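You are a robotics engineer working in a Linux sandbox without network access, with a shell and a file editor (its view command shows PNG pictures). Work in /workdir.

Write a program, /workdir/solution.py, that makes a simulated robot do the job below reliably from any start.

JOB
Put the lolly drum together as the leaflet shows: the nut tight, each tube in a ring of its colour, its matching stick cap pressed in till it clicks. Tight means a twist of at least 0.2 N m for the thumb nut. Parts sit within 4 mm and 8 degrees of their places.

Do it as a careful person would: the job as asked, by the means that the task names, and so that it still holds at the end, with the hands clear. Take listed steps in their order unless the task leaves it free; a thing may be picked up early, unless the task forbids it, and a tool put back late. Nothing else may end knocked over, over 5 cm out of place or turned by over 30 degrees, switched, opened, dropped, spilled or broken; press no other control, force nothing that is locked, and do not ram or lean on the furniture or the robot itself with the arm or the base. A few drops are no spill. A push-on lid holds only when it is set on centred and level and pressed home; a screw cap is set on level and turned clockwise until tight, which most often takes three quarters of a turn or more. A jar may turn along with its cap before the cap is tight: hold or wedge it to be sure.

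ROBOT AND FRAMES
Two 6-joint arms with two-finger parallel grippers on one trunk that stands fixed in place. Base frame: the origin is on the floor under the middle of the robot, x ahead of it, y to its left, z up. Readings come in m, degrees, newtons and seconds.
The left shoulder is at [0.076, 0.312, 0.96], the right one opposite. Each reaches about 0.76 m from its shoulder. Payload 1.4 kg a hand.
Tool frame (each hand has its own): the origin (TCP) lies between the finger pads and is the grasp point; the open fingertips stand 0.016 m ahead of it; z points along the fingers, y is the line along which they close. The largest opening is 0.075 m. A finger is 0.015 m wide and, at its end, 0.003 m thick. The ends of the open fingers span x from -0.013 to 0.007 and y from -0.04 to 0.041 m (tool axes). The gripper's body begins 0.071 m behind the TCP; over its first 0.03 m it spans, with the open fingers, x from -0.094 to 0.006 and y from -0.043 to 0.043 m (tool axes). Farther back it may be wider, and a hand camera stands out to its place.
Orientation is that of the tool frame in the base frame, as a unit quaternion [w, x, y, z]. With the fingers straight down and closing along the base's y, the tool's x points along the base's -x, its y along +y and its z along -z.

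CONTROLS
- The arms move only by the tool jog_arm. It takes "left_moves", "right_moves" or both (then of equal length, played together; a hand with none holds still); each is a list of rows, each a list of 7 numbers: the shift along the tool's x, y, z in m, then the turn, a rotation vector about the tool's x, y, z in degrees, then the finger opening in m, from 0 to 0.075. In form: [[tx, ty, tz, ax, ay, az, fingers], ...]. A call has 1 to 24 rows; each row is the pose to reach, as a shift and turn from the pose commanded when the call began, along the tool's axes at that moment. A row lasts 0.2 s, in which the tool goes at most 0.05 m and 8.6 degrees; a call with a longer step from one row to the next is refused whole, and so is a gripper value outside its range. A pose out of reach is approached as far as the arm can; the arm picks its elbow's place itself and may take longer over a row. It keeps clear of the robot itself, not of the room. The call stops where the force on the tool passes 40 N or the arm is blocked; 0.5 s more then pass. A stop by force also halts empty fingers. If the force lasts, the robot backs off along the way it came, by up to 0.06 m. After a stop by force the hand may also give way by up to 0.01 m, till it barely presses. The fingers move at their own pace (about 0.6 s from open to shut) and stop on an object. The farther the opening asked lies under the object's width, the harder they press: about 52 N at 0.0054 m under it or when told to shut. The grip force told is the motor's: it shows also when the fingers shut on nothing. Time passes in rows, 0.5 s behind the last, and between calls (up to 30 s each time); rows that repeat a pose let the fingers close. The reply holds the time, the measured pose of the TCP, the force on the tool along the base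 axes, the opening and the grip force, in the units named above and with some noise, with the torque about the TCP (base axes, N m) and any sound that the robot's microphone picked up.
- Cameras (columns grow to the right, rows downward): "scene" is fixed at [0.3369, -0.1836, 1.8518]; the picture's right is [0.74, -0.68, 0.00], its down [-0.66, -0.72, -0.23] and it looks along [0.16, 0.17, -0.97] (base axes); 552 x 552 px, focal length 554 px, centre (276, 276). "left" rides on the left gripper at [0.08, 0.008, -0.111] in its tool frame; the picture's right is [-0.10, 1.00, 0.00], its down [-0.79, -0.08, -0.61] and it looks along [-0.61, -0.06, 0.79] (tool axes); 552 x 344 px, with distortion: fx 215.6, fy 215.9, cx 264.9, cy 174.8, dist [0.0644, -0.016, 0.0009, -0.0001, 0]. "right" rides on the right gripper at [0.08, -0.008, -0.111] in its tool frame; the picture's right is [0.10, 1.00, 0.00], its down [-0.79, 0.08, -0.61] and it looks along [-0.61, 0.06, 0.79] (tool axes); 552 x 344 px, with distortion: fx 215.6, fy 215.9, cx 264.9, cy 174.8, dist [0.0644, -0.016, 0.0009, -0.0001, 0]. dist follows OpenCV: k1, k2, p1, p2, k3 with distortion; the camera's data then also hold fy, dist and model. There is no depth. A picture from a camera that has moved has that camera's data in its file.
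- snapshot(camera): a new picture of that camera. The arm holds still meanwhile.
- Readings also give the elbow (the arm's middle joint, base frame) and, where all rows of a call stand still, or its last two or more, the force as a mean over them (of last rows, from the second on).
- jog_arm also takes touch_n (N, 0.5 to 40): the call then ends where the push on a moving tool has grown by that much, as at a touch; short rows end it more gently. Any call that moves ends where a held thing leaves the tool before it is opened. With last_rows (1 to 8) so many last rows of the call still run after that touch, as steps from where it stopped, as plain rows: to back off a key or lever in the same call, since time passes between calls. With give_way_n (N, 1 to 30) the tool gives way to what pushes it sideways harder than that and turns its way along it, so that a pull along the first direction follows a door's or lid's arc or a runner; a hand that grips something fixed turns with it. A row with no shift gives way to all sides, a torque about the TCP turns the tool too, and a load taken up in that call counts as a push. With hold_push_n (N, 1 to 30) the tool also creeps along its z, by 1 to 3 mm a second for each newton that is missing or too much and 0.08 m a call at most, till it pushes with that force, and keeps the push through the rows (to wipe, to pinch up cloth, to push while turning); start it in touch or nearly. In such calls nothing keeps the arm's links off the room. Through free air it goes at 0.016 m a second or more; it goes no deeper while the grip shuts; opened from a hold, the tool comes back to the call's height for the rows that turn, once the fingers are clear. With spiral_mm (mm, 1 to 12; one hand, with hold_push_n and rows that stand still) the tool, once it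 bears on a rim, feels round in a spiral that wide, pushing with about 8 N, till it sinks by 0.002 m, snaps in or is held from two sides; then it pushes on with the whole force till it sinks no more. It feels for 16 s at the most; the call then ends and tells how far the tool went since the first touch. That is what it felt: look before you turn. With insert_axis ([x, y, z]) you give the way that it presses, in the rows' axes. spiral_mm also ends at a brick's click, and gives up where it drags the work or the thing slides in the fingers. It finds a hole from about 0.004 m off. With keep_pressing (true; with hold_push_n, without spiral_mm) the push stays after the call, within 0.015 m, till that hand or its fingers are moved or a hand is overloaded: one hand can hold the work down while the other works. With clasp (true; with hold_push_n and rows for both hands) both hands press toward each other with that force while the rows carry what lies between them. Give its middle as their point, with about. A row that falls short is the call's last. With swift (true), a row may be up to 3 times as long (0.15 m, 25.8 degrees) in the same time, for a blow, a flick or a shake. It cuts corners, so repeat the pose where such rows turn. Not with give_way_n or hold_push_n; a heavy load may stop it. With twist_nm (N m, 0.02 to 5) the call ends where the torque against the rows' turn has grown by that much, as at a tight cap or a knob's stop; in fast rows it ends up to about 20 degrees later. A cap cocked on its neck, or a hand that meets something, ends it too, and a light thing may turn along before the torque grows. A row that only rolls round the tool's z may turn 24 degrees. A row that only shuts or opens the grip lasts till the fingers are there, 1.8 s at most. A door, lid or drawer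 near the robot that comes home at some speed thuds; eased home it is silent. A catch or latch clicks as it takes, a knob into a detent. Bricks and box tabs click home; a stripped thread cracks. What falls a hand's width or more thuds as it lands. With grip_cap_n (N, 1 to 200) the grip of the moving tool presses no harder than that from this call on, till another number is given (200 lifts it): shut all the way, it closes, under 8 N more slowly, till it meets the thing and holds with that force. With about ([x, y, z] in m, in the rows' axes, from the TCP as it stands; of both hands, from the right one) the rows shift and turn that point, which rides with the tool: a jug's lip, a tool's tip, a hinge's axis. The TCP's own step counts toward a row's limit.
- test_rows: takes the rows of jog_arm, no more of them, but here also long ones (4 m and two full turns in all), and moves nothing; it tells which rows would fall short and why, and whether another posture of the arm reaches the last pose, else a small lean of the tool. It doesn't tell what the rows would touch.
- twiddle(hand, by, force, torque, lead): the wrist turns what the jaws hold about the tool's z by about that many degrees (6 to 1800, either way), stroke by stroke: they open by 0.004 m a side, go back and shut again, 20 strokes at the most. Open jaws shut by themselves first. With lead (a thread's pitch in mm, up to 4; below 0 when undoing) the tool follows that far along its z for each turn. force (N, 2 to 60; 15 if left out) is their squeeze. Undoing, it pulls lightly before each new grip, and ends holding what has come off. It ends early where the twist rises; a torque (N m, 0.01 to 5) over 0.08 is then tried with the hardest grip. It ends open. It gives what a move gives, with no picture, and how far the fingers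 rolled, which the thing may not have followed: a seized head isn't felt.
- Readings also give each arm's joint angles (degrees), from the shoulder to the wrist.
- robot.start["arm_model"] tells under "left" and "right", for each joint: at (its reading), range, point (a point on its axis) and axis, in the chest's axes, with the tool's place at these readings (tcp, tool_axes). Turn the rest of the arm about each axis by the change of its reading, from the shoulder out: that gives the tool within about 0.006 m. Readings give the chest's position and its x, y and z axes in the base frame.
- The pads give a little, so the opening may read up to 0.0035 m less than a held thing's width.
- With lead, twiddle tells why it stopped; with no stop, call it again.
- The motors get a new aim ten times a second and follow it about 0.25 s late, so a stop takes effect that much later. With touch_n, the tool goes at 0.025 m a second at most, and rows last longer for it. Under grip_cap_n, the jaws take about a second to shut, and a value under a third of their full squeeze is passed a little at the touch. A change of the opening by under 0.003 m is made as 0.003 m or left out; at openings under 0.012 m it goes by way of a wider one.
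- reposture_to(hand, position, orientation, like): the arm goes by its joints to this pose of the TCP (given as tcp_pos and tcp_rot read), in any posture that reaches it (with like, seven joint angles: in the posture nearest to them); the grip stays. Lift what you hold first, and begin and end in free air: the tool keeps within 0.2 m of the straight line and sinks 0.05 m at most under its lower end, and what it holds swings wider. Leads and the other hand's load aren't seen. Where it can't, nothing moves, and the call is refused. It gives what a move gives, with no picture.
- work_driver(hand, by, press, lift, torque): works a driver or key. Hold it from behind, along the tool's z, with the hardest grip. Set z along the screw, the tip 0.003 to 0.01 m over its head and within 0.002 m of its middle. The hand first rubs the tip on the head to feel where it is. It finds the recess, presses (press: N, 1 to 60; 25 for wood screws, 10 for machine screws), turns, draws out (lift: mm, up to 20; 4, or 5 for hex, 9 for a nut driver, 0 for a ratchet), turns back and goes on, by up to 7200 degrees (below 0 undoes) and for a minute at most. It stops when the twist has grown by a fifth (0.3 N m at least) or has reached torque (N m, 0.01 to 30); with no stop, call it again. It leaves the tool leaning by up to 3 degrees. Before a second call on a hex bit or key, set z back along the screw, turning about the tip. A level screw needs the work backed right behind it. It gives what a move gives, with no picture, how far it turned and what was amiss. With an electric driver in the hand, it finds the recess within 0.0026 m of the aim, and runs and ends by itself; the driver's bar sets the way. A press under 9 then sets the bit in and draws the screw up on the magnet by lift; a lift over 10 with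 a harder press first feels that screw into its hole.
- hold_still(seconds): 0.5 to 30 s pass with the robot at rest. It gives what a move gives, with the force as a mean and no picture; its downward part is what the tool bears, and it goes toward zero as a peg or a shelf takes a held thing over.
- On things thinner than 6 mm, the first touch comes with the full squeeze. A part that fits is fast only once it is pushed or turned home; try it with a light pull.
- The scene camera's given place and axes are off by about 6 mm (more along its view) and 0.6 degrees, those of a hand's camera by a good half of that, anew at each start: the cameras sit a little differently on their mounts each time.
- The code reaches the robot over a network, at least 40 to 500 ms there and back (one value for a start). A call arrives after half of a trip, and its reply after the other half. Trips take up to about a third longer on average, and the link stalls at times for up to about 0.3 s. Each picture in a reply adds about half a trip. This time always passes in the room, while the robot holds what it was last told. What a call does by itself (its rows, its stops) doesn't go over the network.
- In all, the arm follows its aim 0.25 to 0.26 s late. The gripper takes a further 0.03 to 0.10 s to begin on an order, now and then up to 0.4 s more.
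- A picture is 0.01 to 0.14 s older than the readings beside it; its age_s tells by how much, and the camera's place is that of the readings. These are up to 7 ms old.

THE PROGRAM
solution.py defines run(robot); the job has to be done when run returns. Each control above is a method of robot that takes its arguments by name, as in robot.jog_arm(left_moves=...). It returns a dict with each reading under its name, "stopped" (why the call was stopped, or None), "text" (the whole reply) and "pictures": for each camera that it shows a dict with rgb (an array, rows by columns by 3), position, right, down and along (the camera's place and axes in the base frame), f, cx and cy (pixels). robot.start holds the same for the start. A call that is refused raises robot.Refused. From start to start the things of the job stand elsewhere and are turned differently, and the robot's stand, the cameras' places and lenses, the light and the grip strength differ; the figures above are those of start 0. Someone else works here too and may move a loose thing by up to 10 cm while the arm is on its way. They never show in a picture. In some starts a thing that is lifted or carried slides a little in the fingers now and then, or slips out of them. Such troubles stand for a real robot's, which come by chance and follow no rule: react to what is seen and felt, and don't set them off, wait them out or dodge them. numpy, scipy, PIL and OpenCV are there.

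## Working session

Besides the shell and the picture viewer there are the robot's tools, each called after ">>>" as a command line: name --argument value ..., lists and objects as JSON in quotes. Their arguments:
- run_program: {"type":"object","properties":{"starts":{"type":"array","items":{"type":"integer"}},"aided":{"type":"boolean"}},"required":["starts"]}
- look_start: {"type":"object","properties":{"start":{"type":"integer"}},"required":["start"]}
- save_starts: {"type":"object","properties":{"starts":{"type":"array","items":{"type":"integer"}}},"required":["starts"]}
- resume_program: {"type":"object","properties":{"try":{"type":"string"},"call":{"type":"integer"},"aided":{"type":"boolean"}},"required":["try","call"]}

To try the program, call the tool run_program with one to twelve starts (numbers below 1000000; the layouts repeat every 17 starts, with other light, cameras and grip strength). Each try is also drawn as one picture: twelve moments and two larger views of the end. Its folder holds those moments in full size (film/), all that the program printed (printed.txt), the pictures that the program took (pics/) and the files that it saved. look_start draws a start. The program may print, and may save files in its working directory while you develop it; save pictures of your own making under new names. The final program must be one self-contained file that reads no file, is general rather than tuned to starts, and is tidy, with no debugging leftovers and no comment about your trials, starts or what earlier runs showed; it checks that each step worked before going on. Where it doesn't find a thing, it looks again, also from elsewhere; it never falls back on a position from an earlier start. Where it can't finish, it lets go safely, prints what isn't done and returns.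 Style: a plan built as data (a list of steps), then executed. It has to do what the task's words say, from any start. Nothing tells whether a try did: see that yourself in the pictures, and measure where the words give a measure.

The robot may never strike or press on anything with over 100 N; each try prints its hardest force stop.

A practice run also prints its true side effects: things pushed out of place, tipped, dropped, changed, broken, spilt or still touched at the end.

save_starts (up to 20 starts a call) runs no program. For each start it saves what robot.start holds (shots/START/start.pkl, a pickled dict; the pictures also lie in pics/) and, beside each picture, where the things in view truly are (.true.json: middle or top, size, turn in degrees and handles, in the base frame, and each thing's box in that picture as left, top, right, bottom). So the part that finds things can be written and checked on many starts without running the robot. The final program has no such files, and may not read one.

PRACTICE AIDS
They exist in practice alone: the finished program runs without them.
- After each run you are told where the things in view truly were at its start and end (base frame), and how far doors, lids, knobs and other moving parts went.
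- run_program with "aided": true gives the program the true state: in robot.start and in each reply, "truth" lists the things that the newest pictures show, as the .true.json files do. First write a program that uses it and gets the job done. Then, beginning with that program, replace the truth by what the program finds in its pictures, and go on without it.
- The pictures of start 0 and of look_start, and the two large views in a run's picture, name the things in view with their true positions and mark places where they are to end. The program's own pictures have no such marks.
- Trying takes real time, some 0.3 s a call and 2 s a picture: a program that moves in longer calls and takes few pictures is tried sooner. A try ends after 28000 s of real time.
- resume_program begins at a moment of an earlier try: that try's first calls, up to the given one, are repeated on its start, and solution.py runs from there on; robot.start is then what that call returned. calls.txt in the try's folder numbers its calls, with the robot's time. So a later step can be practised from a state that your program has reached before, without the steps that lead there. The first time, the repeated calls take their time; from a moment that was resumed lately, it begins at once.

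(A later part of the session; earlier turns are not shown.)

View /workdir/tmp/a.png

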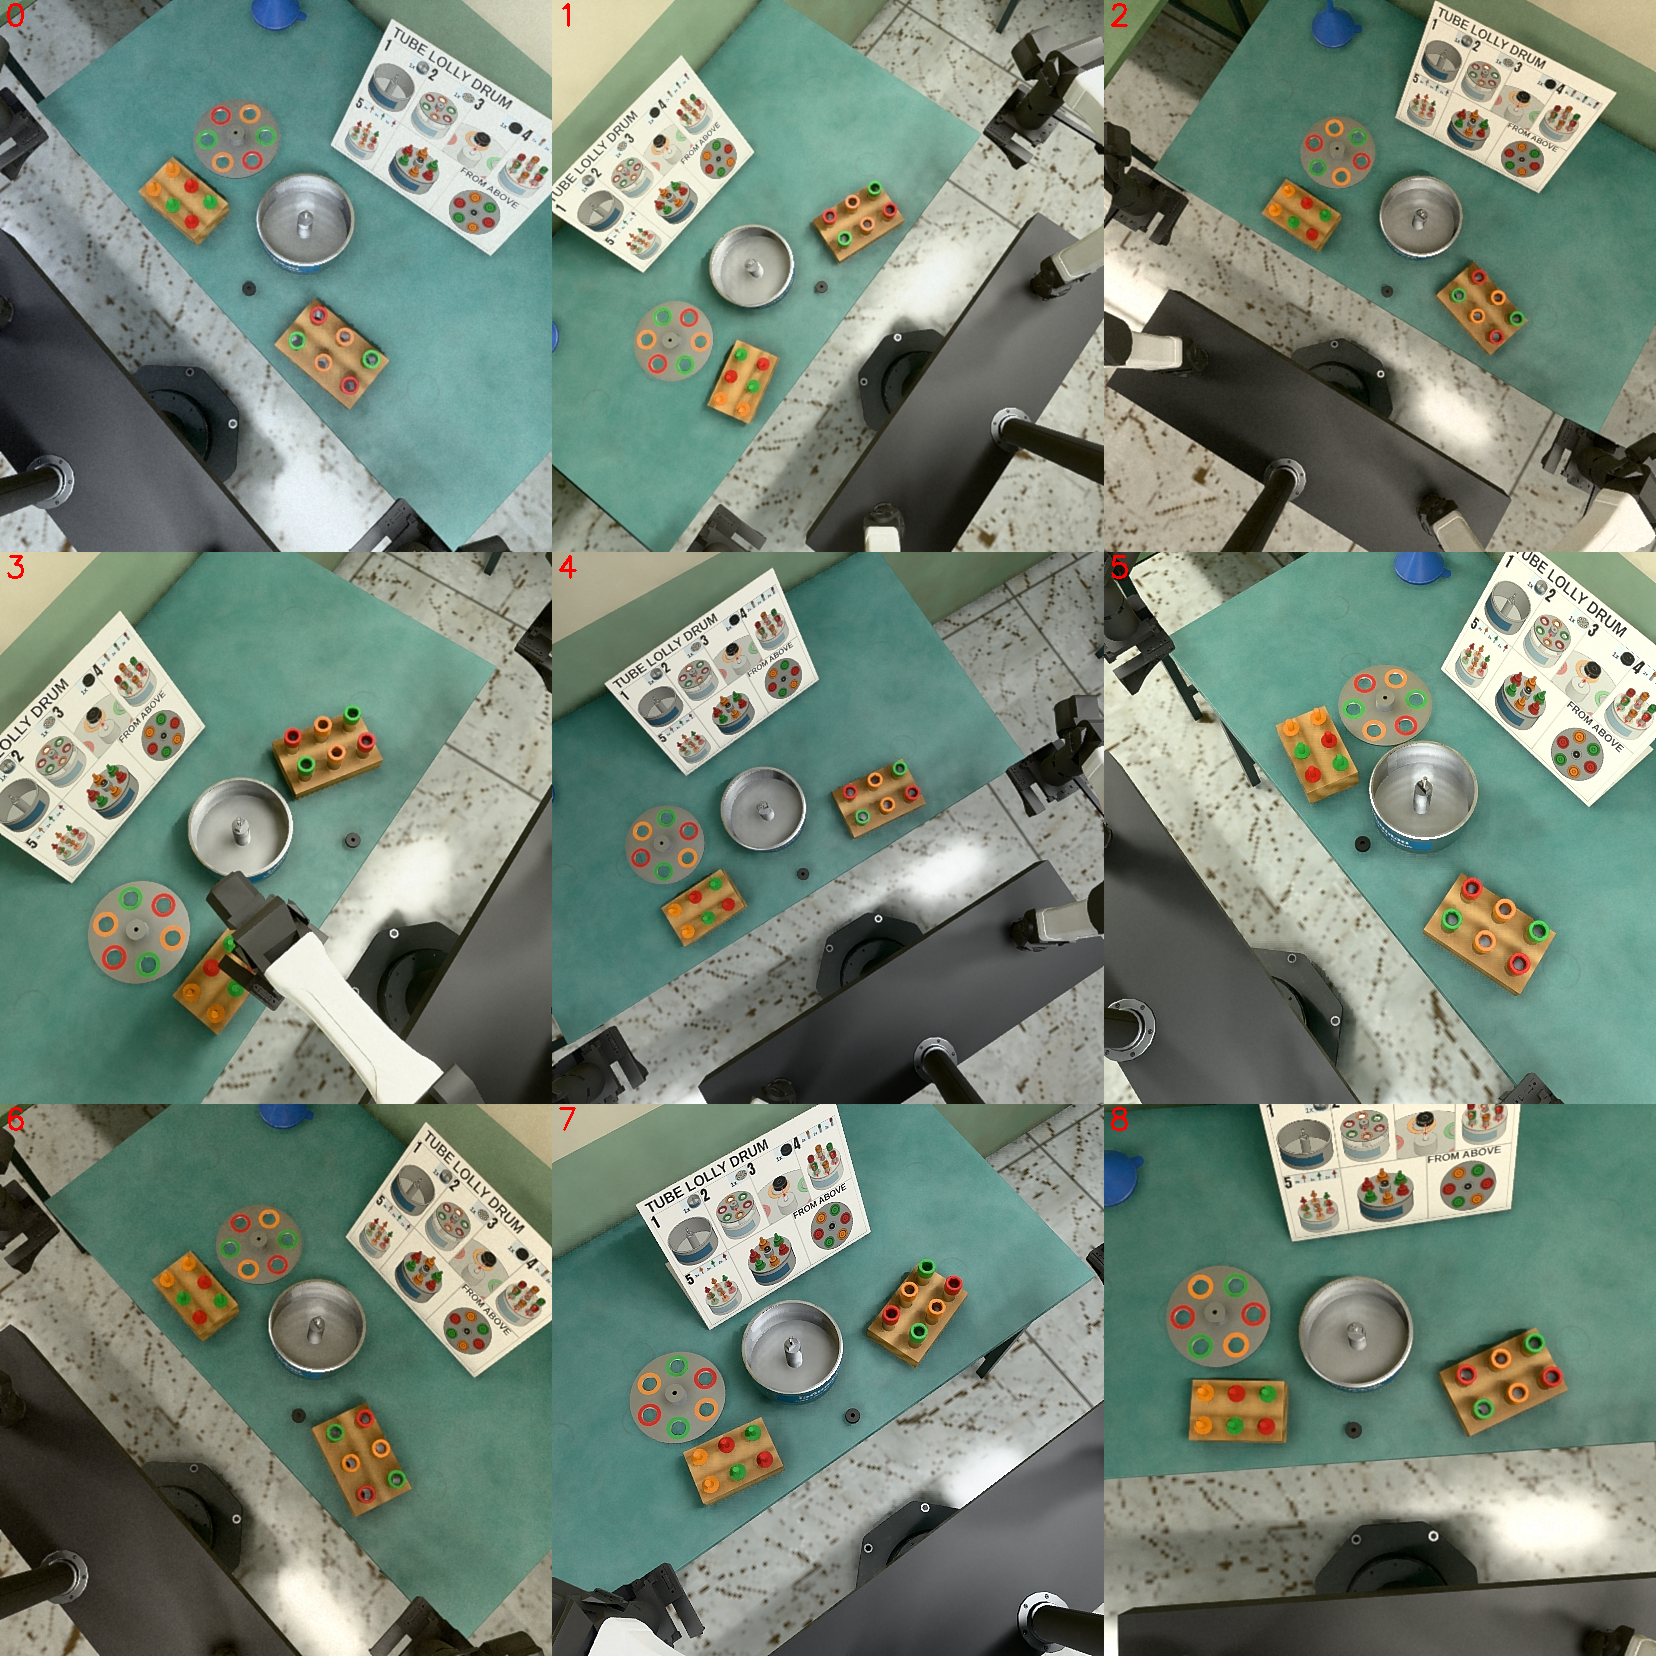

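View /workdir/tmp/c.png

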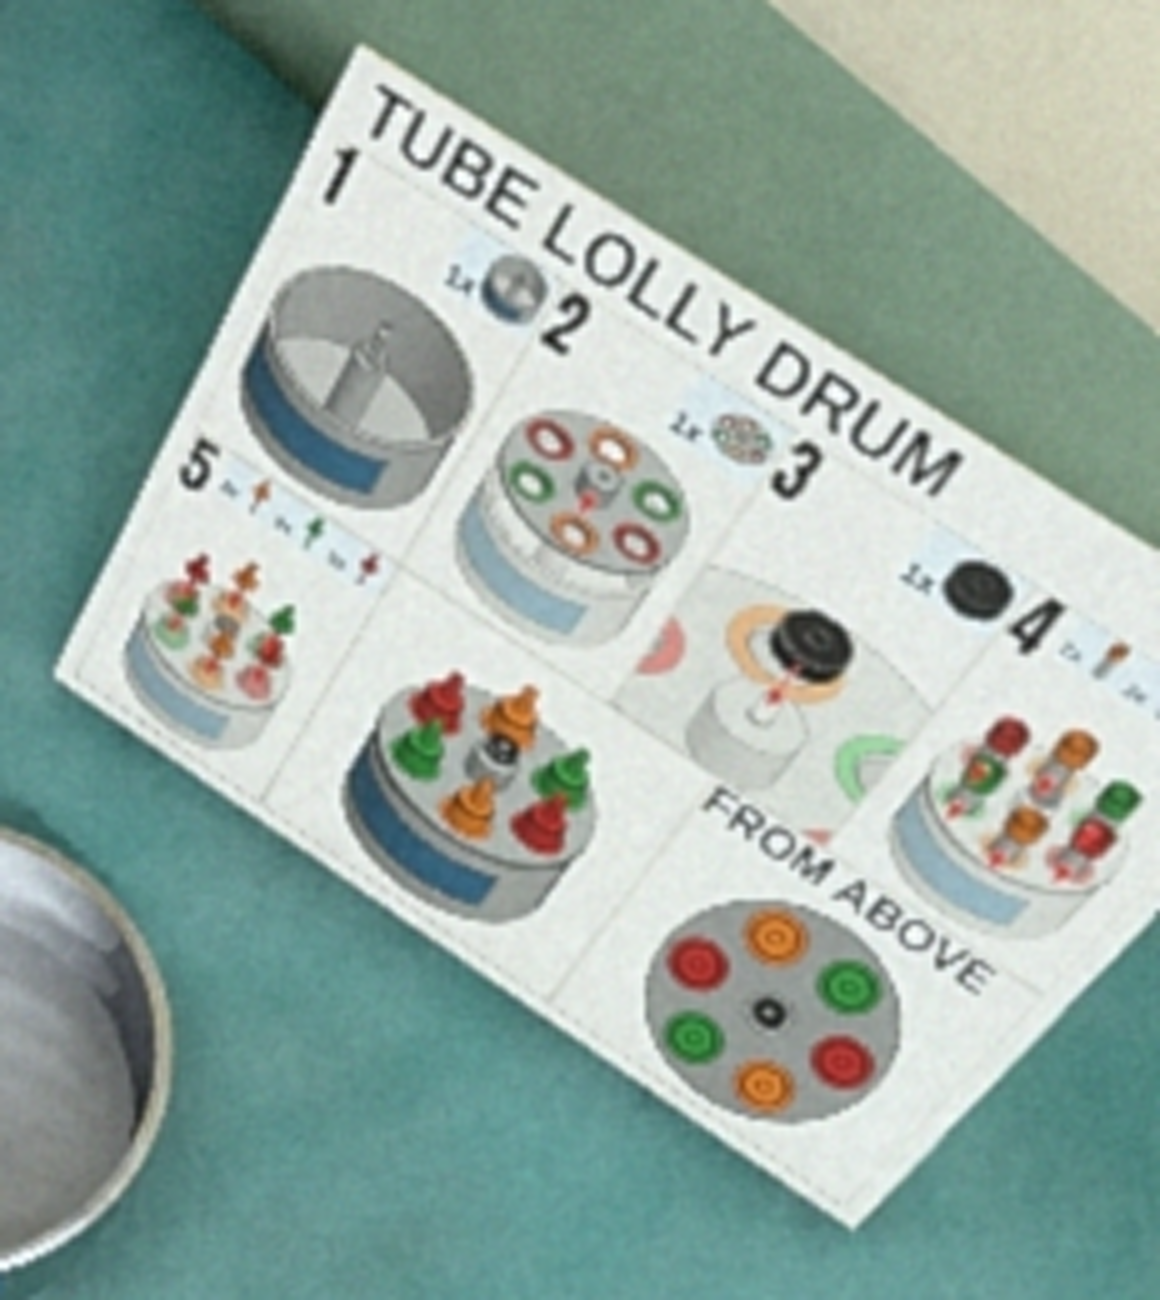

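View /workdir/tmp/d.png

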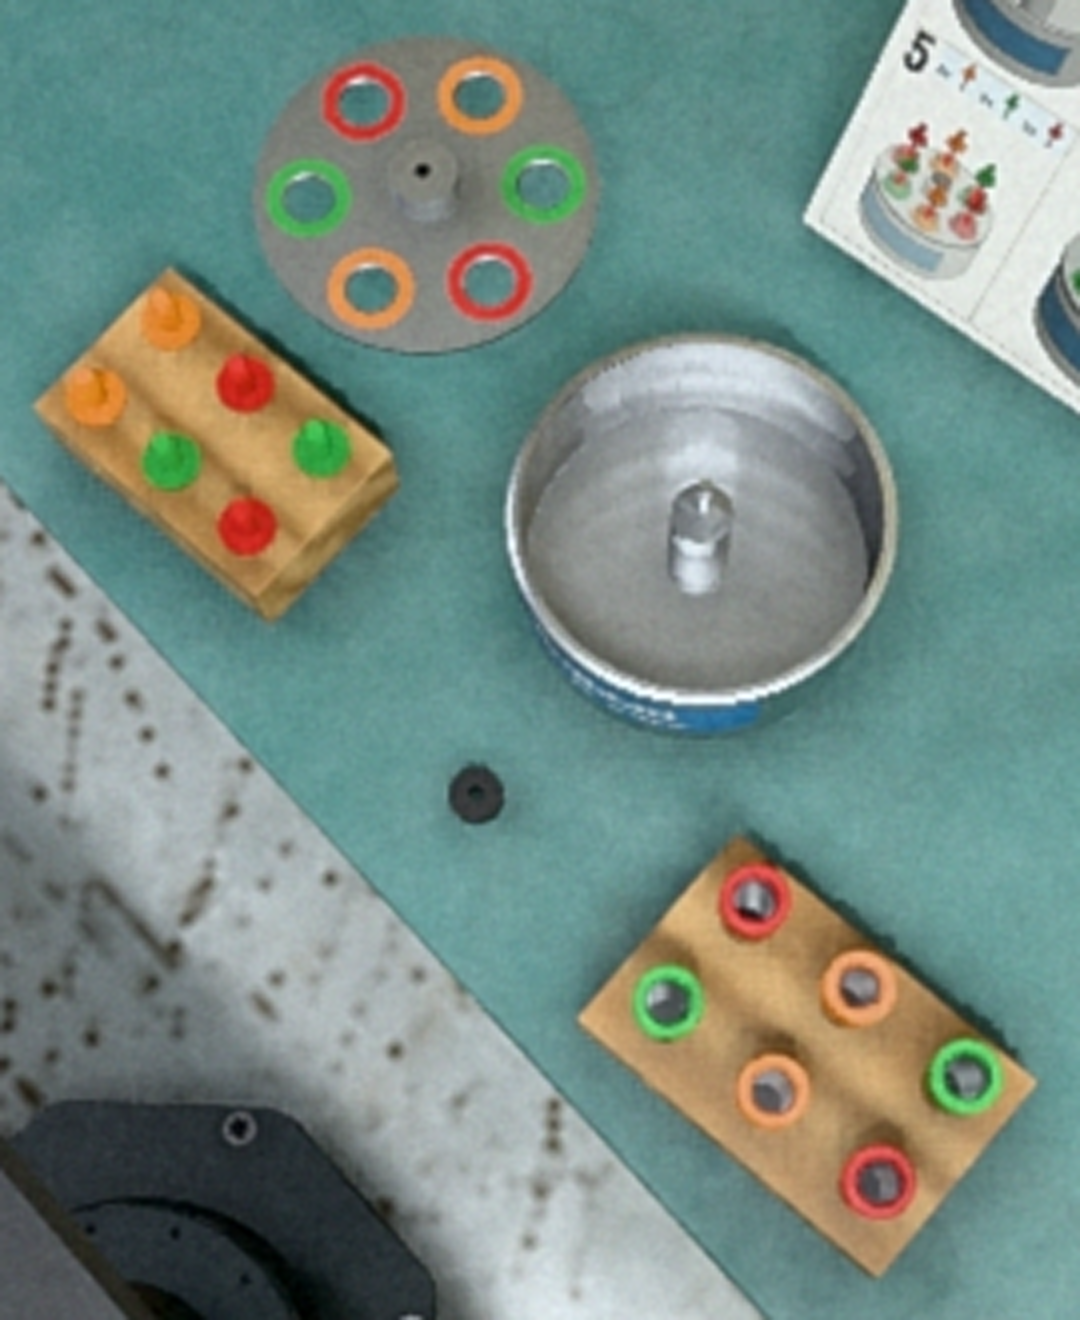

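View /workdir/tmp/b.png

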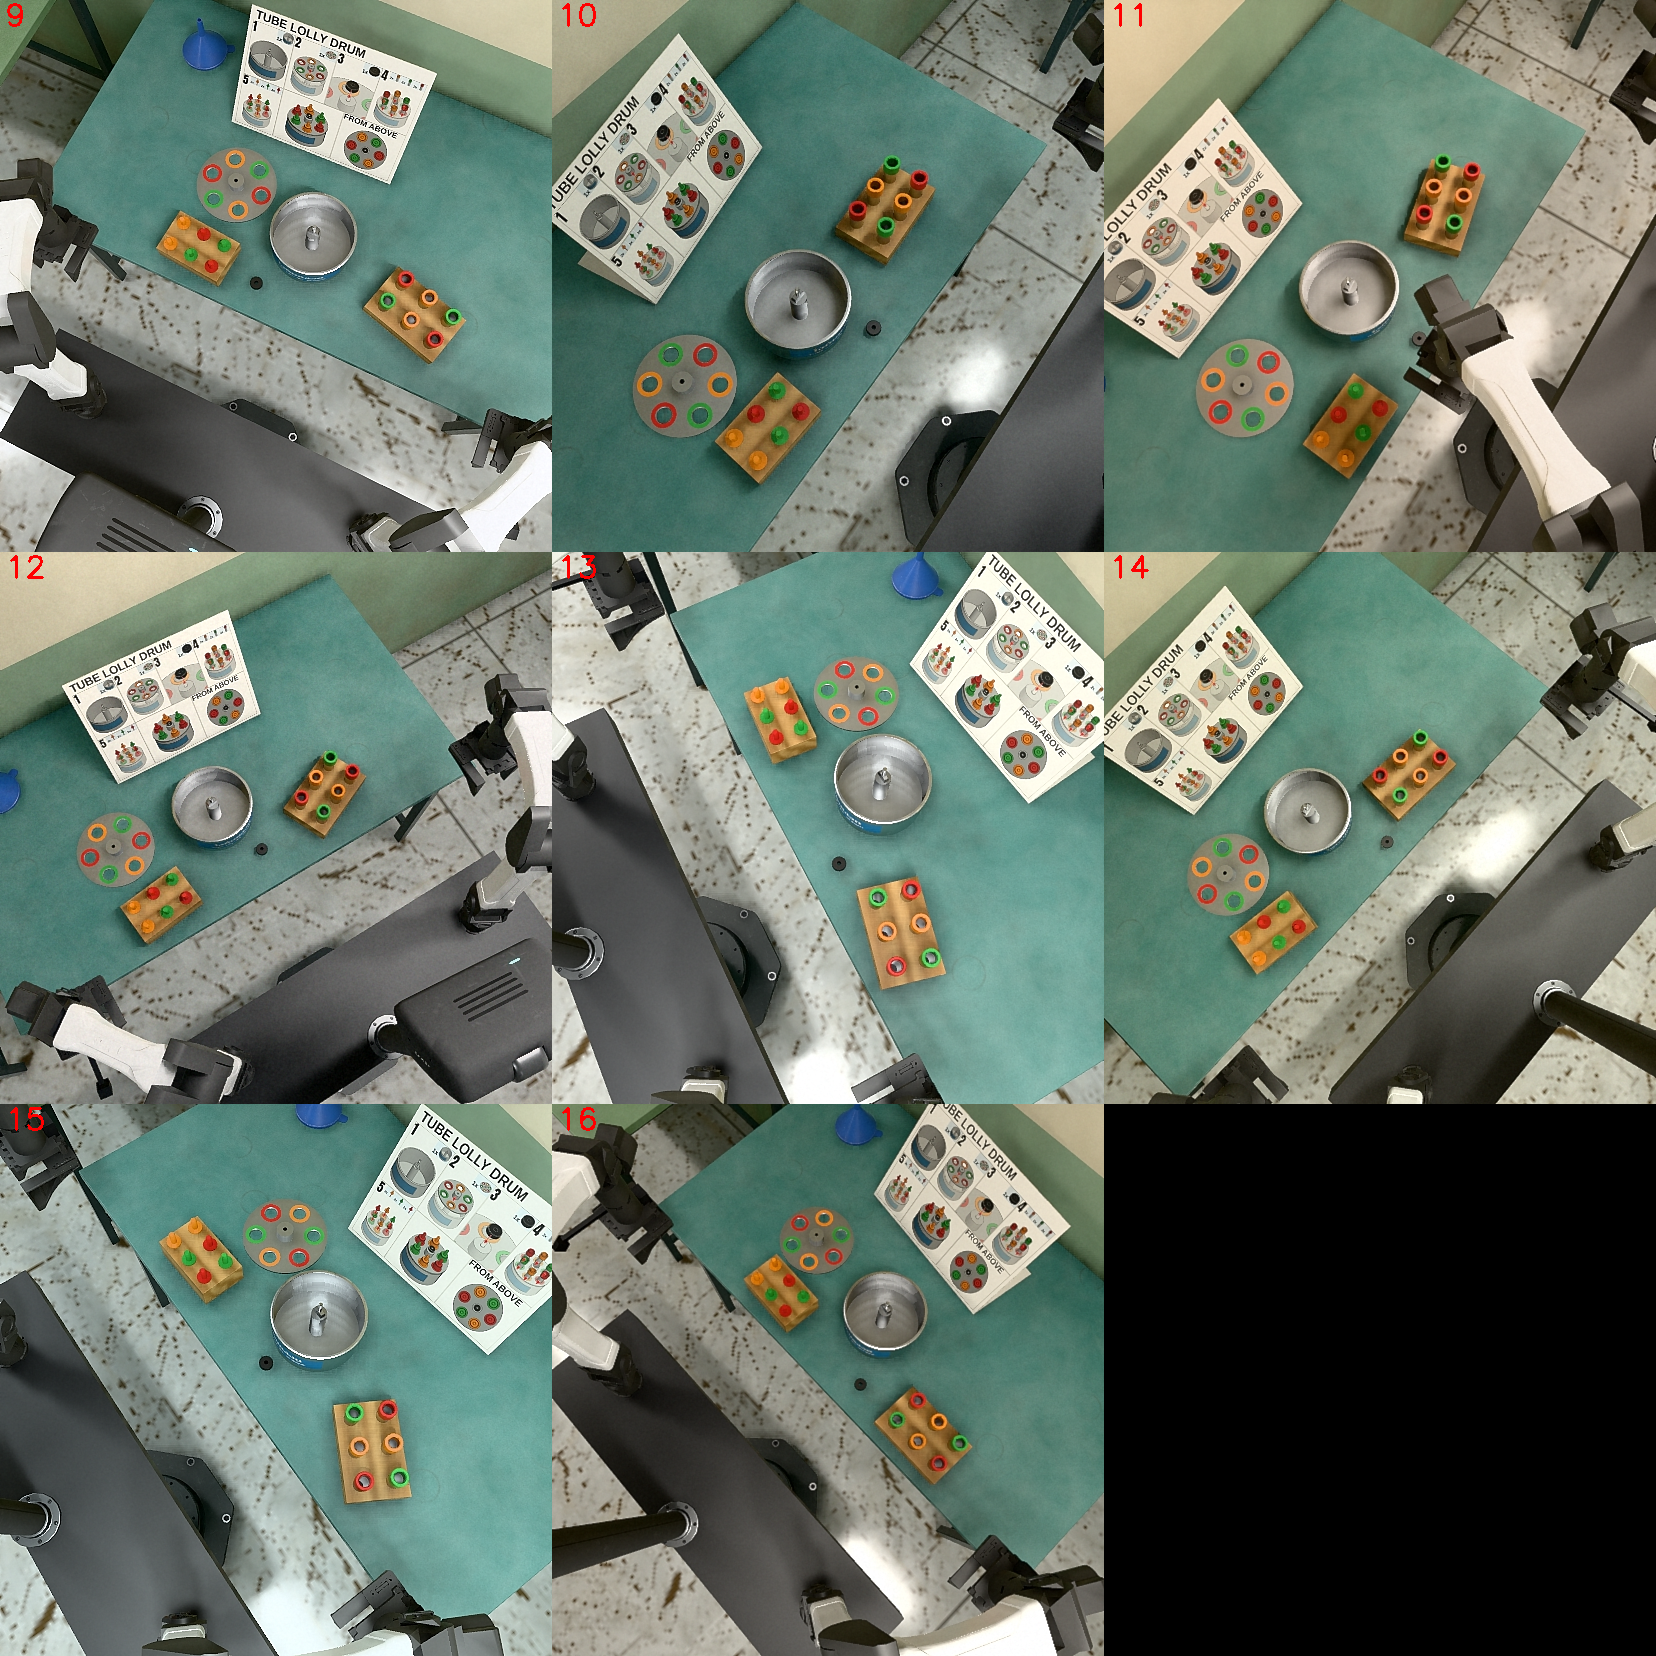

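```bash
cd /workdir; python3 -c "
import json,pickle,numpy as np
for s in range(17):
    t=json.load(open(f'shots/{s}/pics/000_scene.true.json'))['things']
    d=pickle.load(open(f'shots/{s}/start.pkl','rb'))
    g=lambda n:[x for x in t if n in x['name']]
    tb=np.mean([x['centre'] for x in g('lolly tube')],0).round(3)
    f=lambda n:(g(n)[0]['centre'],g(n)[0]['yaw']) if g(n) else None
    print(s,len(t),'drum',f('lolly drum'),'plate',f('plate'),'nut',f('nut'),'hold',f('holder'),'tubes',tb,g('lolly tube')[0]['yaw'])
    print('   ',d['left_tcp_pos'],d['right_tcp_pos'],d['chest position'], set(x['name'] for x in t)-set(x['name'] for x in json.load(open(f'shots/0/pics/000_scene.true.json'))['things']), d['pictures']['left']['f'],d['pictures']['left']['cx'],d['pictures']['left']['dist'], d['pictures']['right']['f'])
"; python3 -c "import cv2,scipy,numpy,PIL;print(cv2.__version__,scipy.__version__,numpy.__version__)"; python3 -c "import matplotlib" ; which gcc g++
```

```text
0 16 drum ([0.617, 0.057, 0.787], -85.0) plate ([0.658, 0.321, 0.734], -99.0) nut ([0.446, 0.043, 0.728], -113.0) hold ([0.471, 0.274, 0.747], -84.0) tubes [ 0.477 -0.17   0.774] -83.0
    [0.2504, 0.4812, 0.9593] [0.2761, -0.4435, 1.0025] [0.0001, 0.0001, 0.96] set() 215.6 264.9 [ 0.0644 -0.016   0.0009 -0.0001  0.    ] 215.6
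1 16 drum ([0.618, 0.05, 0.787], -102.0) plate ([0.675, 0.307, 0.734], -85.0) nut ([0.465, -0.016, 0.728], -66.0) hold ([0.472, 0.273, 0.747], -76.0) tubes [ 0.49  -0.201  0.774] -110.0
    [0.2544, 0.4775, 0.9584] [0.2719, -0.4497, 1.0046] [0.0001, 0.0001, 0.96] set() 215.6 264.9 [ 0.0644 -0.016   0.0009 -0.0001  0.    ] 215.6
2 16 drum ([0.606, 0.043, 0.787], -99.0) plate ([0.661, 0.316, 0.734], -81.0) nut ([0.416, 0.021, 0.728], -84.0) hold ([0.467, 0.298, 0.747], -92.0) tubes [ 0.498 -0.197  0.774] -108.0
    [0.2533, 0.481, 0.9819] [0.2753, -0.4492, 0.9574] [-0.0001, -0.0002, 0.96] set() 215.6 264.9 [ 0.0644 -0.016   0.0009 -0.0001  0.    ] 215.6
3 16 drum ([0.6, 0.047, 0.787], -79.0) plate ([0.654, 0.309, 0.734], -96.0) nut ([0.418, -0.076, 0.728], -104.0) hold ([0.464, 0.284, 0.747], -93.0) tubes [ 0.562 -0.195  0.774] -122.0
    [0.3634, 0.2122, 0.9597] [0.2733, -0.4478, 0.9863] [-0.0001, 0.0, 0.96] set() 215.6 264.9 [ 0.0644 -0.016   0.0009 -0.0001  0.    ] 215.6
4 16 drum ([0.596, 0.031, 0.787], -92.0) plate ([0.666, 0.283, 0.734], -92.0) nut ([0.425, 0.033, 0.728], -69.0) hold ([0.483, -0.218, 0.74], -96.0) tubes [ 0.483 -0.218  0.774] -96.0
    [0.2584, 0.4704, 1.0241] [0.2686, -0.4582, 0.9588] [-0.0, -0.0, 0.96] {'tube holder'} 215.6 264.9 [ 0.0644 -0.016   0.0009 -0.0001  0.    ] 215.6
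5 16 drum ([0.568, 0.042, 0.787], -89.0) plate ([0.658, 0.266, 0.734], -88.0) nut ([0.432, 0.05, 0.728], -114.0) hold ([0.473, 0.246, 0.747], -103.0) tubes [ 0.501 -0.222  0.774] -73.0
    [0.2591, 0.4687, 0.958] [0.2679, -0.4589, 0.9574] [0.0, 0.0001, 0.96] set() 215.6 264.9 [ 0.0644 -0.016   0.0009 -0.0001  0.    ] 215.6
6 16 drum ([0.608, 0.041, 0.787], -97.0) plate ([0.668, 0.284, 0.734], -93.0) nut ([0.464, -0.062, 0.728], -100.0) hold ([0.478, 0.275, 0.747], -92.0) tubes [ 0.494 -0.211  0.774] -107.0
    [0.2564, 0.4768, 0.9583] [0.2717, -0.4516, 1.0097] [-0.0001, 0.0003, 0.9601] set() 215.6 264.9 [ 0.0644 -0.016   0.0009 -0.0001  0.    ] 215.6
7 16 drum ([0.589, 0.055, 0.787], -84.0) plate ([0.664, 0.293, 0.734], -89.0) nut ([0.424, 0.028, 0.728], -70.0) hold ([0.478, 0.268, 0.747], -100.0) tubes [ 0.522 -0.211  0.774] -71.0
    [0.2557, 0.4772, 0.9585] [0.2732, -0.4526, 0.9578] [-0.0, -0.0, 0.9599] set() 215.6 264.9 [ 0.0644 -0.016   0.0009 -0.0001  0.    ] 215.6
8 16 drum ([0.593, 0.045, 0.787], -102.0) plate ([0.661, 0.301, 0.734], -91.0) nut ([0.431, 0.063, 0.728], -74.0) hold ([0.475, 0.261, 0.747], -95.0) tubes [ 0.497 -0.207  0.774] -69.0
    [0.2573, 0.4737, 0.9584] [0.2691, -0.4526, 1.0122] [0.0, -0.0001, 0.9601] set() 215.6 264.9 [ 0.0644 -0.016   0.0009 -0.0001  0.    ] 215.6
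9 16 drum ([0.592, 0.045, 0.787], -86.0) plate ([0.653, 0.272, 0.734], -91.0) nut ([0.45, 0.122, 0.728], -110.0) hold ([0.464, 0.274, 0.747], -95.0) tubes [ 0.532 -0.234  0.774] -106.0
    [0.2568, 0.4693, 0.9586] [0.2703, -0.4565, 0.9575] [-0.0001, 0.0002, 0.96] set() 215.6 264.9 [ 0.0644 -0.016   0.0009 -0.0001  0.    ] 215.6
10 16 drum ([0.57, 0.054, 0.787], -92.0) plate ([0.654, 0.295, 0.734], -83.0) nut ([0.435, -0.006, 0.728], -63.0) hold ([0.473, 0.263, 0.747], -94.0) tubes [ 0.56  -0.225  0.774] -87.0
    [0.2575, 0.4722, 1.0268] [0.2678, -0.4538, 0.958] [-0.0002, -0.0001, 0.9599] set() 215.6 264.9 [ 0.0644 -0.016   0.0009 -0.0001  0.    ] 215.6
11 16 drum ([0.599, 0.051, 0.787], -85.0) plate ([0.671, 0.319, 0.734], -98.0) nut ([0.434, 0.046, 0.728], -113.0) hold ([0.449, 0.264, 0.747], -91.0) tubes [ 0.544 -0.231  0.774] -76.0
    [0.312, 0.1147, 0.9596] [0.2678, -0.4546, 1.0124] [-0.0, -0.0, 0.9601] set() 215.6 264.9 [ 0.0644 -0.016   0.0009 -0.0001  0.    ] 215.6
12 16 drum ([0.61, 0.057, 0.787], -84.0) plate ([0.66, 0.314, 0.734], -102.0) nut ([0.469, 0.002, 0.728], -93.0) hold ([0.467, 0.279, 0.747], -83.0) tubes [ 0.507 -0.207  0.774] -66.0
    [0.2538, 0.4789, 0.9581] [0.2741, -0.4511, 1.0089] [-0.0002, 0.0, 0.96] set() 215.6 264.9 [ 0.0644 -0.016   0.0009 -0.0001  0.    ] 215.6
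13 16 drum ([0.594, 0.057, 0.787], -90.0) plate ([0.669, 0.297, 0.734], -95.0) nut ([0.443, -0.041, 0.728], -95.0) hold ([0.48, -0.219, 0.74], -104.0) tubes [ 0.48  -0.219  0.774] -104.0
    [0.2511, 0.4779, 1.0] [0.2755, -0.4484, 0.9584] [-0.0, 0.0001, 0.96] {'tube holder'} 215.6 264.9 [ 0.0644 -0.016   0.0009 -0.0001  0.    ] 215.6
14 16 drum ([0.602, 0.047, 0.787], -79.0) plate ([0.656, 0.281, 0.734], -92.0) nut ([0.429, -0.029, 0.728], -85.0) hold ([0.476, 0.297, 0.747], -99.0) tubes [ 0.499 -0.183  0.774] -94.0
    [0.2485, 0.4811, 0.9589] [0.2775, -0.4464, 0.9578] [0.0001, 0.0001, 0.9601] set() 215.6 264.9 [ 0.0644 -0.016   0.0009 -0.0001  0.    ] 215.6
15 16 drum ([0.591, 0.039, 0.787], -91.0) plate ([0.673, 0.268, 0.734], -97.0) nut ([0.458, 0.038, 0.728], -89.0) hold ([0.478, 0.311, 0.747], -87.0) tubes [ 0.516 -0.235  0.774] -120.0
    [0.2548, 0.475, 0.9932] [0.2731, -0.4532, 0.9584] [-0.0, 0.0001, 0.9599] set() 215.6 264.9 [ 0.0644 -0.016   0.0009 -0.0001  0.    ] 215.6
16 16 drum ([0.597, 0.048, 0.787], -96.0) plate ([0.634, 0.328, 0.734], -90.0) nut ([0.446, -0.031, 0.728], -110.0) hold ([0.461, 0.268, 0.747], -93.0) tubes [ 0.465 -0.218  0.774] -91.0
    [0.2559, 0.4726, 0.9572] [0.2716, -0.455, 0.9795] [-0.0, -0.0001, 0.9599] set() 215.6 264.9 [ 0.0644 -0.016   0.0009 -0.0001  0.    ] 215.6
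4.12.0 1.16.1 2.3.5Traceback (most recent call last):
  File "<string>", line 1, in <module>
    import matplotlib
ModuleNotFoundError: No module named 'matplotlib'
which: no gcc in (/usr/local/sbin:/usr/local/bin:/usr/sbin:/usr/bin:/sbin:/bin)
which: no g++ in (/usr/local/sbin:/usr/local/bin:/usr/sbin:/usr/bin:/sbin:/bin)
```

```bash
cd /workdir; cat > tmp/kin.py <<'EOF'
import numpy as np, pickle
from scipy.spatial.transform import Rotation as Rot
d=pickle.load(open('/workdir/shots/0/start.pkl','rb'))
M=d['arm_model']
def fk(side,q):
    m=M[side]; R=np.eye(3); t=np.zeros(3)
    for a,p,ax,qq in zip(m['at'],m['point'],m['axis'],q):
        ax=np.array(ax,float)
        if not ax.any(): continue
        r=Rot.from_rotvec(ax/np.linalg.norm(ax)*np.radians(qq-a)).as_matrix(); p=np.array(p)
        t=t+R@(p-r@p); R=R@r
    return R@np.array(m['tcp'])+t+[0,0,0.96], R@np.array(m['tool_axes']).T
if __name__=='__main__':
    np.set_printoptions(precision=4,suppress=True)
    for s in M:
        for q in ([0,0,0,90,90,90,0],[0,0,0,90,0,90,0],[0,0,0,90,90,100,0],[0,0,0,90,90,90,20],[10,0,0,90,90,90,0]):
            p,R=fk(s,q); print(s,q,p,R.T.tolist() and R.T.round(3).tolist())
EOF
python3 tmp/kin.py
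python3 - <<'EOF'
import pickle,numpy as np,cv2
# table edge estimate
for s in (0,8,4):
    d=pickle.load(open(f'/workdir/shots/{s}/start.pkl','rb'));c=d['pictures']['scene']
    xs=np.arange(1.2,0.2,-0.002); ys=np.arange(0.8,-0.8,-0.002)
    X,Y=np.meshgrid(xs,ys,indexing='ij');P=np.stack([X,Y,np.full_like(X,0.72)],-1)-c['position']
    z=P@c['along'];u=c['cx']+c['f']*(P@c['right'])/z;v=c['cy']+c['f']*(P@c['down'])/z
    im=cv2.remap(c['rgb'][:,:,::-1],u.astype('f4'),v.astype('f4'),cv2.INTER_LINEAR)
    for x in np.arange(0.3,1.2,0.1): cv2.putText(im,'%.1f'%x,(0,int((1.2-x)/0.002)),0,0.4,(0,255,255));cv2.line(im,(25,int((1.2-x)/0.002)),(800,int((1.2-x)/0.002)),(0,255,255),1)
    for y in np.arange(-0.6,0.7,0.2): cv2.putText(im,'%.1f'%y,(int((0.8-y)/0.002),12),0,0.4,(0,255,255));cv2.line(im,(int((0.8-y)/0.002),15),(int((0.8-y)/0.002),500),(0,255,255),1)
    cv2.imwrite(f'/workdir/tmp/top{s}.png',im)
cv2.imwrite('/workdir/tmp/a.png',np.vstack([cv2.imread(f'/workdir/tmp/top{s}.png') for s in (0,4)]))
EOF
```

```text
left [0, 0, 0, 90, 90, 90, 0] [0.281  0.3    1.0437] [[-1.0, 0.0, 0.0], [-0.0, 1.0, 0.0], [-0.0, 0.0, -1.0]]
left [0, 0, 0, 90, 0, 90, 0] [0.5653 0.3001 1.2399] [[-0.0, 0.0, -1.0], [-0.0, 1.0, 0.0], [1.0, 0.0, -0.0]]
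left [0, 0, 0, 90, 90, 100, 0] [0.2809 0.3289 1.0462] [[-1.0, 0.0, 0.0], [0.0, 0.985, 0.174], [-0.0, 0.174, -0.985]]
left [0, 0, 0, 90, 90, 90, 20] [0.2836 0.285  1.0437] [[-0.94, -0.342, 0.0], [-0.342, 0.94, 0.0], [-0.0, 0.0, -1.0]]
left [10, 0, 0, 90, 90, 90, 0] [0.2776 0.2617 1.0437] [[-0.985, 0.174, 0.0], [0.174, 0.985, 0.0], [-0.0, 0.0, -1.0]]
right [0, 0, 0, 90, 90, 90, 0] [ 0.281  -0.3     1.0437] [[-1.0, 0.0, 0.0], [0.0, 1.0, -0.0], [-0.0, -0.0, -1.0]]
right [0, 0, 0, 90, 0, 90, 0] [ 0.5653 -0.3     1.2399] [[-0.0, 0.0, -1.0], [0.0, 1.0, 0.0], [1.0, -0.0, -0.0]]
right [0, 0, 0, 90, 90, 100, 0] [ 0.281  -0.3289  1.0462] [[-1.0, 0.0, 0.0], [0.0, 0.985, -0.174], [-0.0, -0.174, -0.985]]
right [0, 0, 0, 90, 90, 90, 20] [ 0.2837 -0.285   1.0437] [[-0.94, 0.342, 0.0], [0.342, 0.94, -0.0], [-0.0, -0.0, -1.0]]
right [10, 0, 0, 90, 90, 90, 0] [ 0.2777 -0.2617  1.0437] [[-0.985, -0.174, 0.0], [-0.174, 0.985, -0.0], [-0.0, -0.0, -1.0]]
```

View /workdir/tmp/a.png

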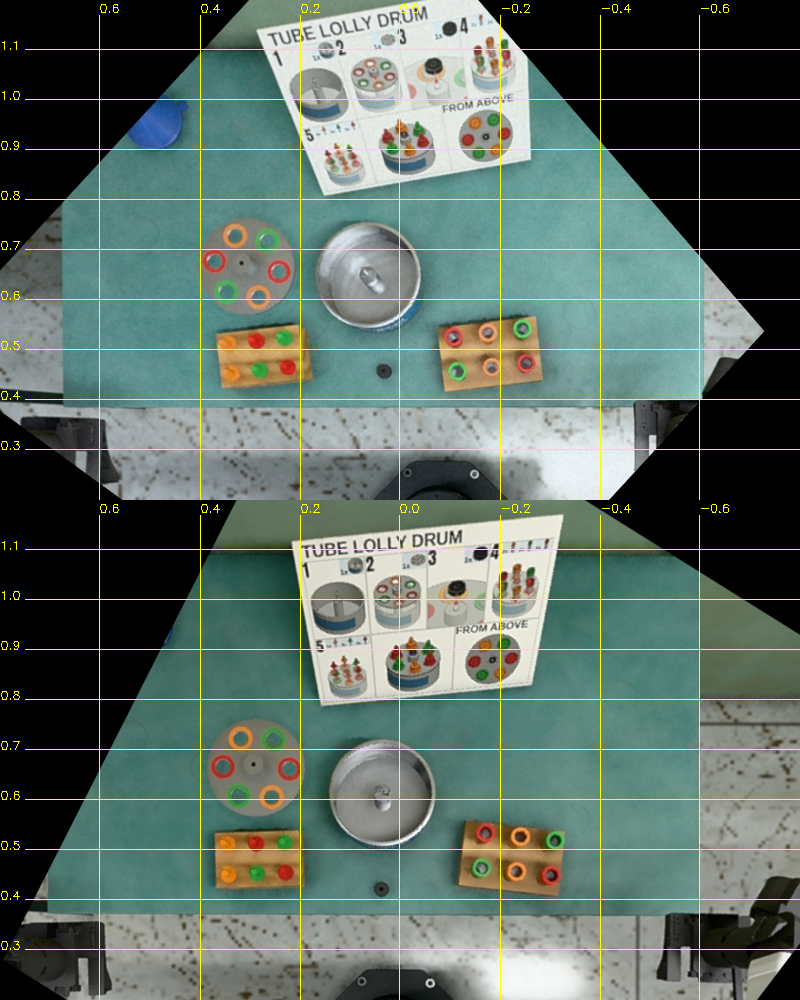

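```bash
cd /workdir; cat >> tmp/kin.py <<'EOF'

def ik(side,p,R):
    """returns joints (6) and wrist distance"""
    sg=1 if side=='left' else -1
    x,y,z=R.T
    W=p-0.044*x-0.1662*z-np.array([0.06,0.3*sg,0.96])
    az=np.arctan2(W[1],W[0]); r=np.array([np.cos(az),np.sin(az),0]); n=np.array([-np.sin(az),np.cos(az),0])
    yaw=np.arcsin(np.clip(z@n,-1,1))
    lean=np.arctan2(z@r,-z[2])
    u=np.sin(lean)*r+np.cos(lean)*np.array([0,0,-1.])
    P=W-0.074*u; a=P@r-0.02; b=P[2]; D=np.hypot(a,b)
    l1,l2=0.264,np.hypot(0.245,0.06); off=np.arctan2(0.06,0.245)
    c=(D*D-l1*l1-l2*l2)/(2*l1*l2); bend=np.arccos(np.clip(c,-1,1))
    sh=np.arctan2(a,b)-np.arctan2(l2*np.sin(bend),l1+l2*np.cos(bend))
    el=bend+off
    pitch=np.pi-lean-sh-el
    x0=-np.cos(lean)*r+np.sin(lean)*np.array([0,0,-1.])
    y0=np.cross(z,x0)
    roll=np.arctan2(x@y0,x@x0)
    return np.degrees([az,sh,el,pitch,yaw,roll]),D
def ori(az,tilt):
    # az: heading of -x_tool (0 = ahead); tilt>0: fingers lean towards heading (camera goes down)
    R0=np.array([[-1,0,0],[0,1,0],[0,0,-1.]]).T
    return Rot.from_euler('z',az,degrees=True).as_matrix()@Rot.from_euler('y',-tilt,degrees=True).as_matrix()@R0
def ok(side,p,R,Dmax=0.50,m=4):
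    q,D=ik(side,np.array(p),R)
    return D<Dmax and -88+m<q[1]<118-m and abs(q[3])<88-m and abs(q[4])<88-m and abs(q[5])<118-m
EOF
cat > tmp/r1.py <<'EOF'
import sys; sys.path.insert(0,'/workdir/tmp')
from kin import *
np.set_printoptions(precision=3,suppress=True)
for s,q in (('left',[-20,30,0,70,50,100,25]),('right',[-20,30,0,70,50,100,25])):
    p,R=fk(s,q); print(ik(s,p,R))
def show(side,p):
    print(side,p,'d=%.3f'%np.hypot(p[0]-.06,p[1]-(.3 if side=='left' else -.3)))
    for az in range(-180,180,20):
        ts=[t for t in range(-90,91,2) if ok(side,p,ori(az,t))]
        if ts: print('  az',az,'tilt',min(ts),max(ts),end=';')
    print()
show('left',[0.66,0.3,0.74])
show('left',[0.6,0.05,0.86])
show('left',[0.55,0.06,0.86])
show('left',[0.48,0.05,0.86])
show('right',[0.6,0.05,0.84])
show('right',[0.48,0.0,0.84])
show('right',[0.55,0.0,0.84])
show('left',[0.45,0.0,0.73])
show('left',[0.5,0.3,0.80])
show('right',[0.58,-0.2,0.81])
EOF
python3 tmp/r1.py
```

```text
(array([ 20.005,  29.999,  70.025,  49.978,  10.005, -24.994]), np.float64(0.4552870063967878))
(array([-20.001,  30.017,  69.999,  49.986, -10.006,  25.002]), np.float64(0.4553414210711177))
left [0.66, 0.3, 0.74] d=0.600
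  az -60 tilt 56 90;  az -40 tilt 36 90;  az -20 tilt 32 90;  az 0 tilt 30 88;  az 20 tilt 32 90;  az 40 tilt 36 90;  az 60 tilt 56 90;
left [0.6, 0.05, 0.86] d=0.595
  az -140 tilt -70 -68;  az -80 tilt 52 90;  az -60 tilt 38 90;  az -40 tilt 34 90;  az -20 tilt 34 90;  az 0 tilt 36 90;  az 20 tilt 42 90;  az 40 tilt 70 90;
left [0.55, 0.06, 0.86] d=0.546
  az -140 tilt -76 -22;  az -80 tilt 30 90;  az -60 tilt 24 90;  az -40 tilt 22 90;  az -20 tilt 22 90;  az 0 tilt 24 90;  az 20 tilt 28 90;  az 40 tilt 40 90;
left [0.48, 0.05, 0.86] d=0.489
  az -140 tilt -84 16;  az -120 tilt -22 42;  az -100 tilt 4 84;  az -80 tilt 8 90;  az -60 tilt 8 88;  az -40 tilt 8 84;  az -20 tilt 8 86;  az 0 tilt 8 88;  az 20 tilt 8 90;  az 40 tilt 4 84;  az 60 tilt -28 36;  az 80 tilt -84 14;
right [0.6, 0.05, 0.84] d=0.644
  az -20 tilt 68 90;  az 0 tilt 50 90;  az 20 tilt 44 90;  az 40 tilt 44 90;  az 60 tilt 48 90;  az 80 tilt 60 90;
right [0.48, 0.0, 0.84] d=0.516
  az -80 tilt -74 2;  az -40 tilt 24 78;  az -20 tilt 16 90;  az 0 tilt 14 90;  az 20 tilt 14 86;  az 40 tilt 14 86;  az 60 tilt 14 88;  az 80 tilt 16 90;  az 100 tilt 18 90;  az 140 tilt -70 -2;
right [0.55, 0.0, 0.84] d=0.575
  az -80 tilt -80 -76;  az -40 tilt 84 84;  az -20 tilt 38 90;  az 0 tilt 30 90;  az 20 tilt 28 90;  az 40 tilt 28 90;  az 60 tilt 30 90;  az 80 tilt 36 90;  az 100 tilt 68 86;
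left [0.45, 0.0, 0.73] d=0.492
  az -160 tilt -56 -16;  az -140 tilt -64 32;  az -120 tilt -16 66;  az -100 tilt -2 90;  az -80 tilt 2 84;  az -60 tilt 4 78;  az -40 tilt 4 74;  az -20 tilt 4 76;  az 0 tilt 4 82;  az 20 tilt 0 88;  az 40 tilt -12 76;  az 60 tilt -50 36;  az 80 tilt -72 2;
left [0.5, 0.3, 0.8] d=0.440
  az -120 tilt -72 -4;  az -100 tilt -76 38;  az -80 tilt -44 70;  az -60 tilt -20 88;  az -40 tilt -12 82;  az -20 tilt -8 76;  az 0 tilt -6 74;  az 20 tilt -8 76;  az 40 tilt -12 82;  az 60 tilt -20 88;  az 80 tilt -44 70;  az 100 tilt -76 38;  az 120 tilt -72 -4;
right [0.58, -0.2, 0.81] d=0.530
  az -100 tilt -84 -4;  az -60 tilt 26 84;  az -40 tilt 18 90;  az -20 tilt 16 88;  az 0 tilt 16 84;  az 20 tilt 16 84;  az 40 tilt 16 88;  az 60 tilt 18 90;  az 80 tilt 24 84;  az 120 tilt -84 -6;
```

```bash
cd /workdir; mkdir -p dev; cat > dev/base0.py <<'EOF'
import numpy as np, cv2, pickle
from scipy.spatial.transform import Rotation as Rot
np.set_printoptions(precision=4,suppress=True,linewidth=200)
def ori(az,tilt):
    R0=np.array([[-1,0,0],[0,1,0],[0,0,-1.]]).T
    return Rot.from_euler('z',az,degrees=True).as_matrix()@Rot.from_euler('y',-tilt,degrees=True).as_matrix()@R0
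def q2R(q): return Rot.from_quat([q[1],q[2],q[3],q[0]]).as_matrix()
LOG=[]
class Arm:
    def __init__(s,robot,side):
        s.robot=robot;s.side=side;s.r=robot.start
        s.p,s.R=s.meas();s.g=s.r[side+'_opening']
    def meas(s): return np.array(s.r[s.side+'_tcp_pos']),q2R(s.r[s.side+'_tcp_rot'])
    def go(s,p=None,R=None,g=None,step=0.04,rstep=7,hold=0,verbose=False,**kw):
        p=s.p if p is None else np.array(p,float);R=s.R if R is None else R;g=s.g if g is None else g
        p0,R0=s.p,s.R
        rv=Rot.from_matrix(R0.T@R).as_rotvec();d=p-p0
        n=int(max(1,np.ceil(np.linalg.norm(d)/step),np.ceil(np.degrees(np.linalg.norm(rv))/rstep)))
        poses=[(p0+d*k/n,R0@Rot.from_rotvec(rv*k/n).as_matrix()) for k in range(1,n+1)]+[(p,R)]*hold
        while poses:
            part,poses=poses[:24],poses[24:]
            rows=[list(map(float,[*(s.R.T@(a-s.p)),*np.degrees(Rot.from_matrix(s.R.T@b).as_rotvec()),g])) for a,b in part]
            s.r=s.robot.jog_arm(**{s.side+'_moves':rows},**kw);s.p,s.R=part[-1];s.g=g
            mp,mR=s.meas()
            print(s.side,'t',s.r['t'],'cmd',s.p,'err mm',((mp-s.p)*1000).round(1),'deg',np.degrees(Rot.from_matrix(mR@s.R.T).as_rotvec()).round(1),'F',s.r[s.side+'_contact_force'],'T',s.r[s.side+'_wrist_torque'],'open',s.r[s.side+'_opening'],s.r['stopped'])
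            if verbose: print(s.r['text'],list(s.r.keys()),list(s.r.get('pictures',{}).keys()))
            if s.r['stopped']: s.p,s.R=mp,mR;break
        return s.r
    def snap(s,cam=None,tag=''):
        r=s.robot.snapshot(camera=cam or s.side);r=dict(r);r['tag']=tag;r['cmd']=(s.side,s.p,s.R);LOG.append(r)
        pickle.dump(LOG,open('log.pkl','wb'))
        return r
EOF
cat > dev/e1.py <<'EOF'
def run(robot):
    print(robot.start.get('truth'))
    print([a for a in dir(robot) if not a.startswith('_')])
    L=Arm(robot,'left');R=Arm(robot,'right')
    L.go([0.40,0.30,0.98],ori(0,0),verbose=True)
    r=L.snap();print(r['text'],r.keys())
    L.go([0.44,0.27,0.85],ori(0,0));L.snap()
    L.go([0.44,0.27,0.93],ori(0,0))
    L.go([0.62,0.32,0.90],ori(0,35));L.snap()
    L.go([0.56,0.07,0.93],ori(-25,30));L.snap()
    L.go([0.60,0.06,0.88],ori(-25,38));L.snap();L.snap('scene')
    R.go([0.42,-0.2,0.95],ori(30,10));R.snap()
    L.go([0.56,0.07,0.95],ori(-25,30))
    L.go([0.44,0.10,0.93],ori(-30,0))
    L.go([0.44,0.04,0.79],ori(-30,0));L.snap()
    R.snap()
    L.go([0.44,0.10,0.93],ori(-30,0))
    L.go([0.35,0.35,0.98],ori(0,0))
    R.go([0.47,-0.17,0.87],ori(0,0));R.snap()
    R.go([0.42,-0.17,0.87],ori(0,30));R.snap()
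    print(robot.test_rows(right_moves=[[0,0,0.3,0,0,0,0.07]])['text'])
EOF
cat dev/base0.py dev/e1.py > solution.py
```

```text
(no output)
```

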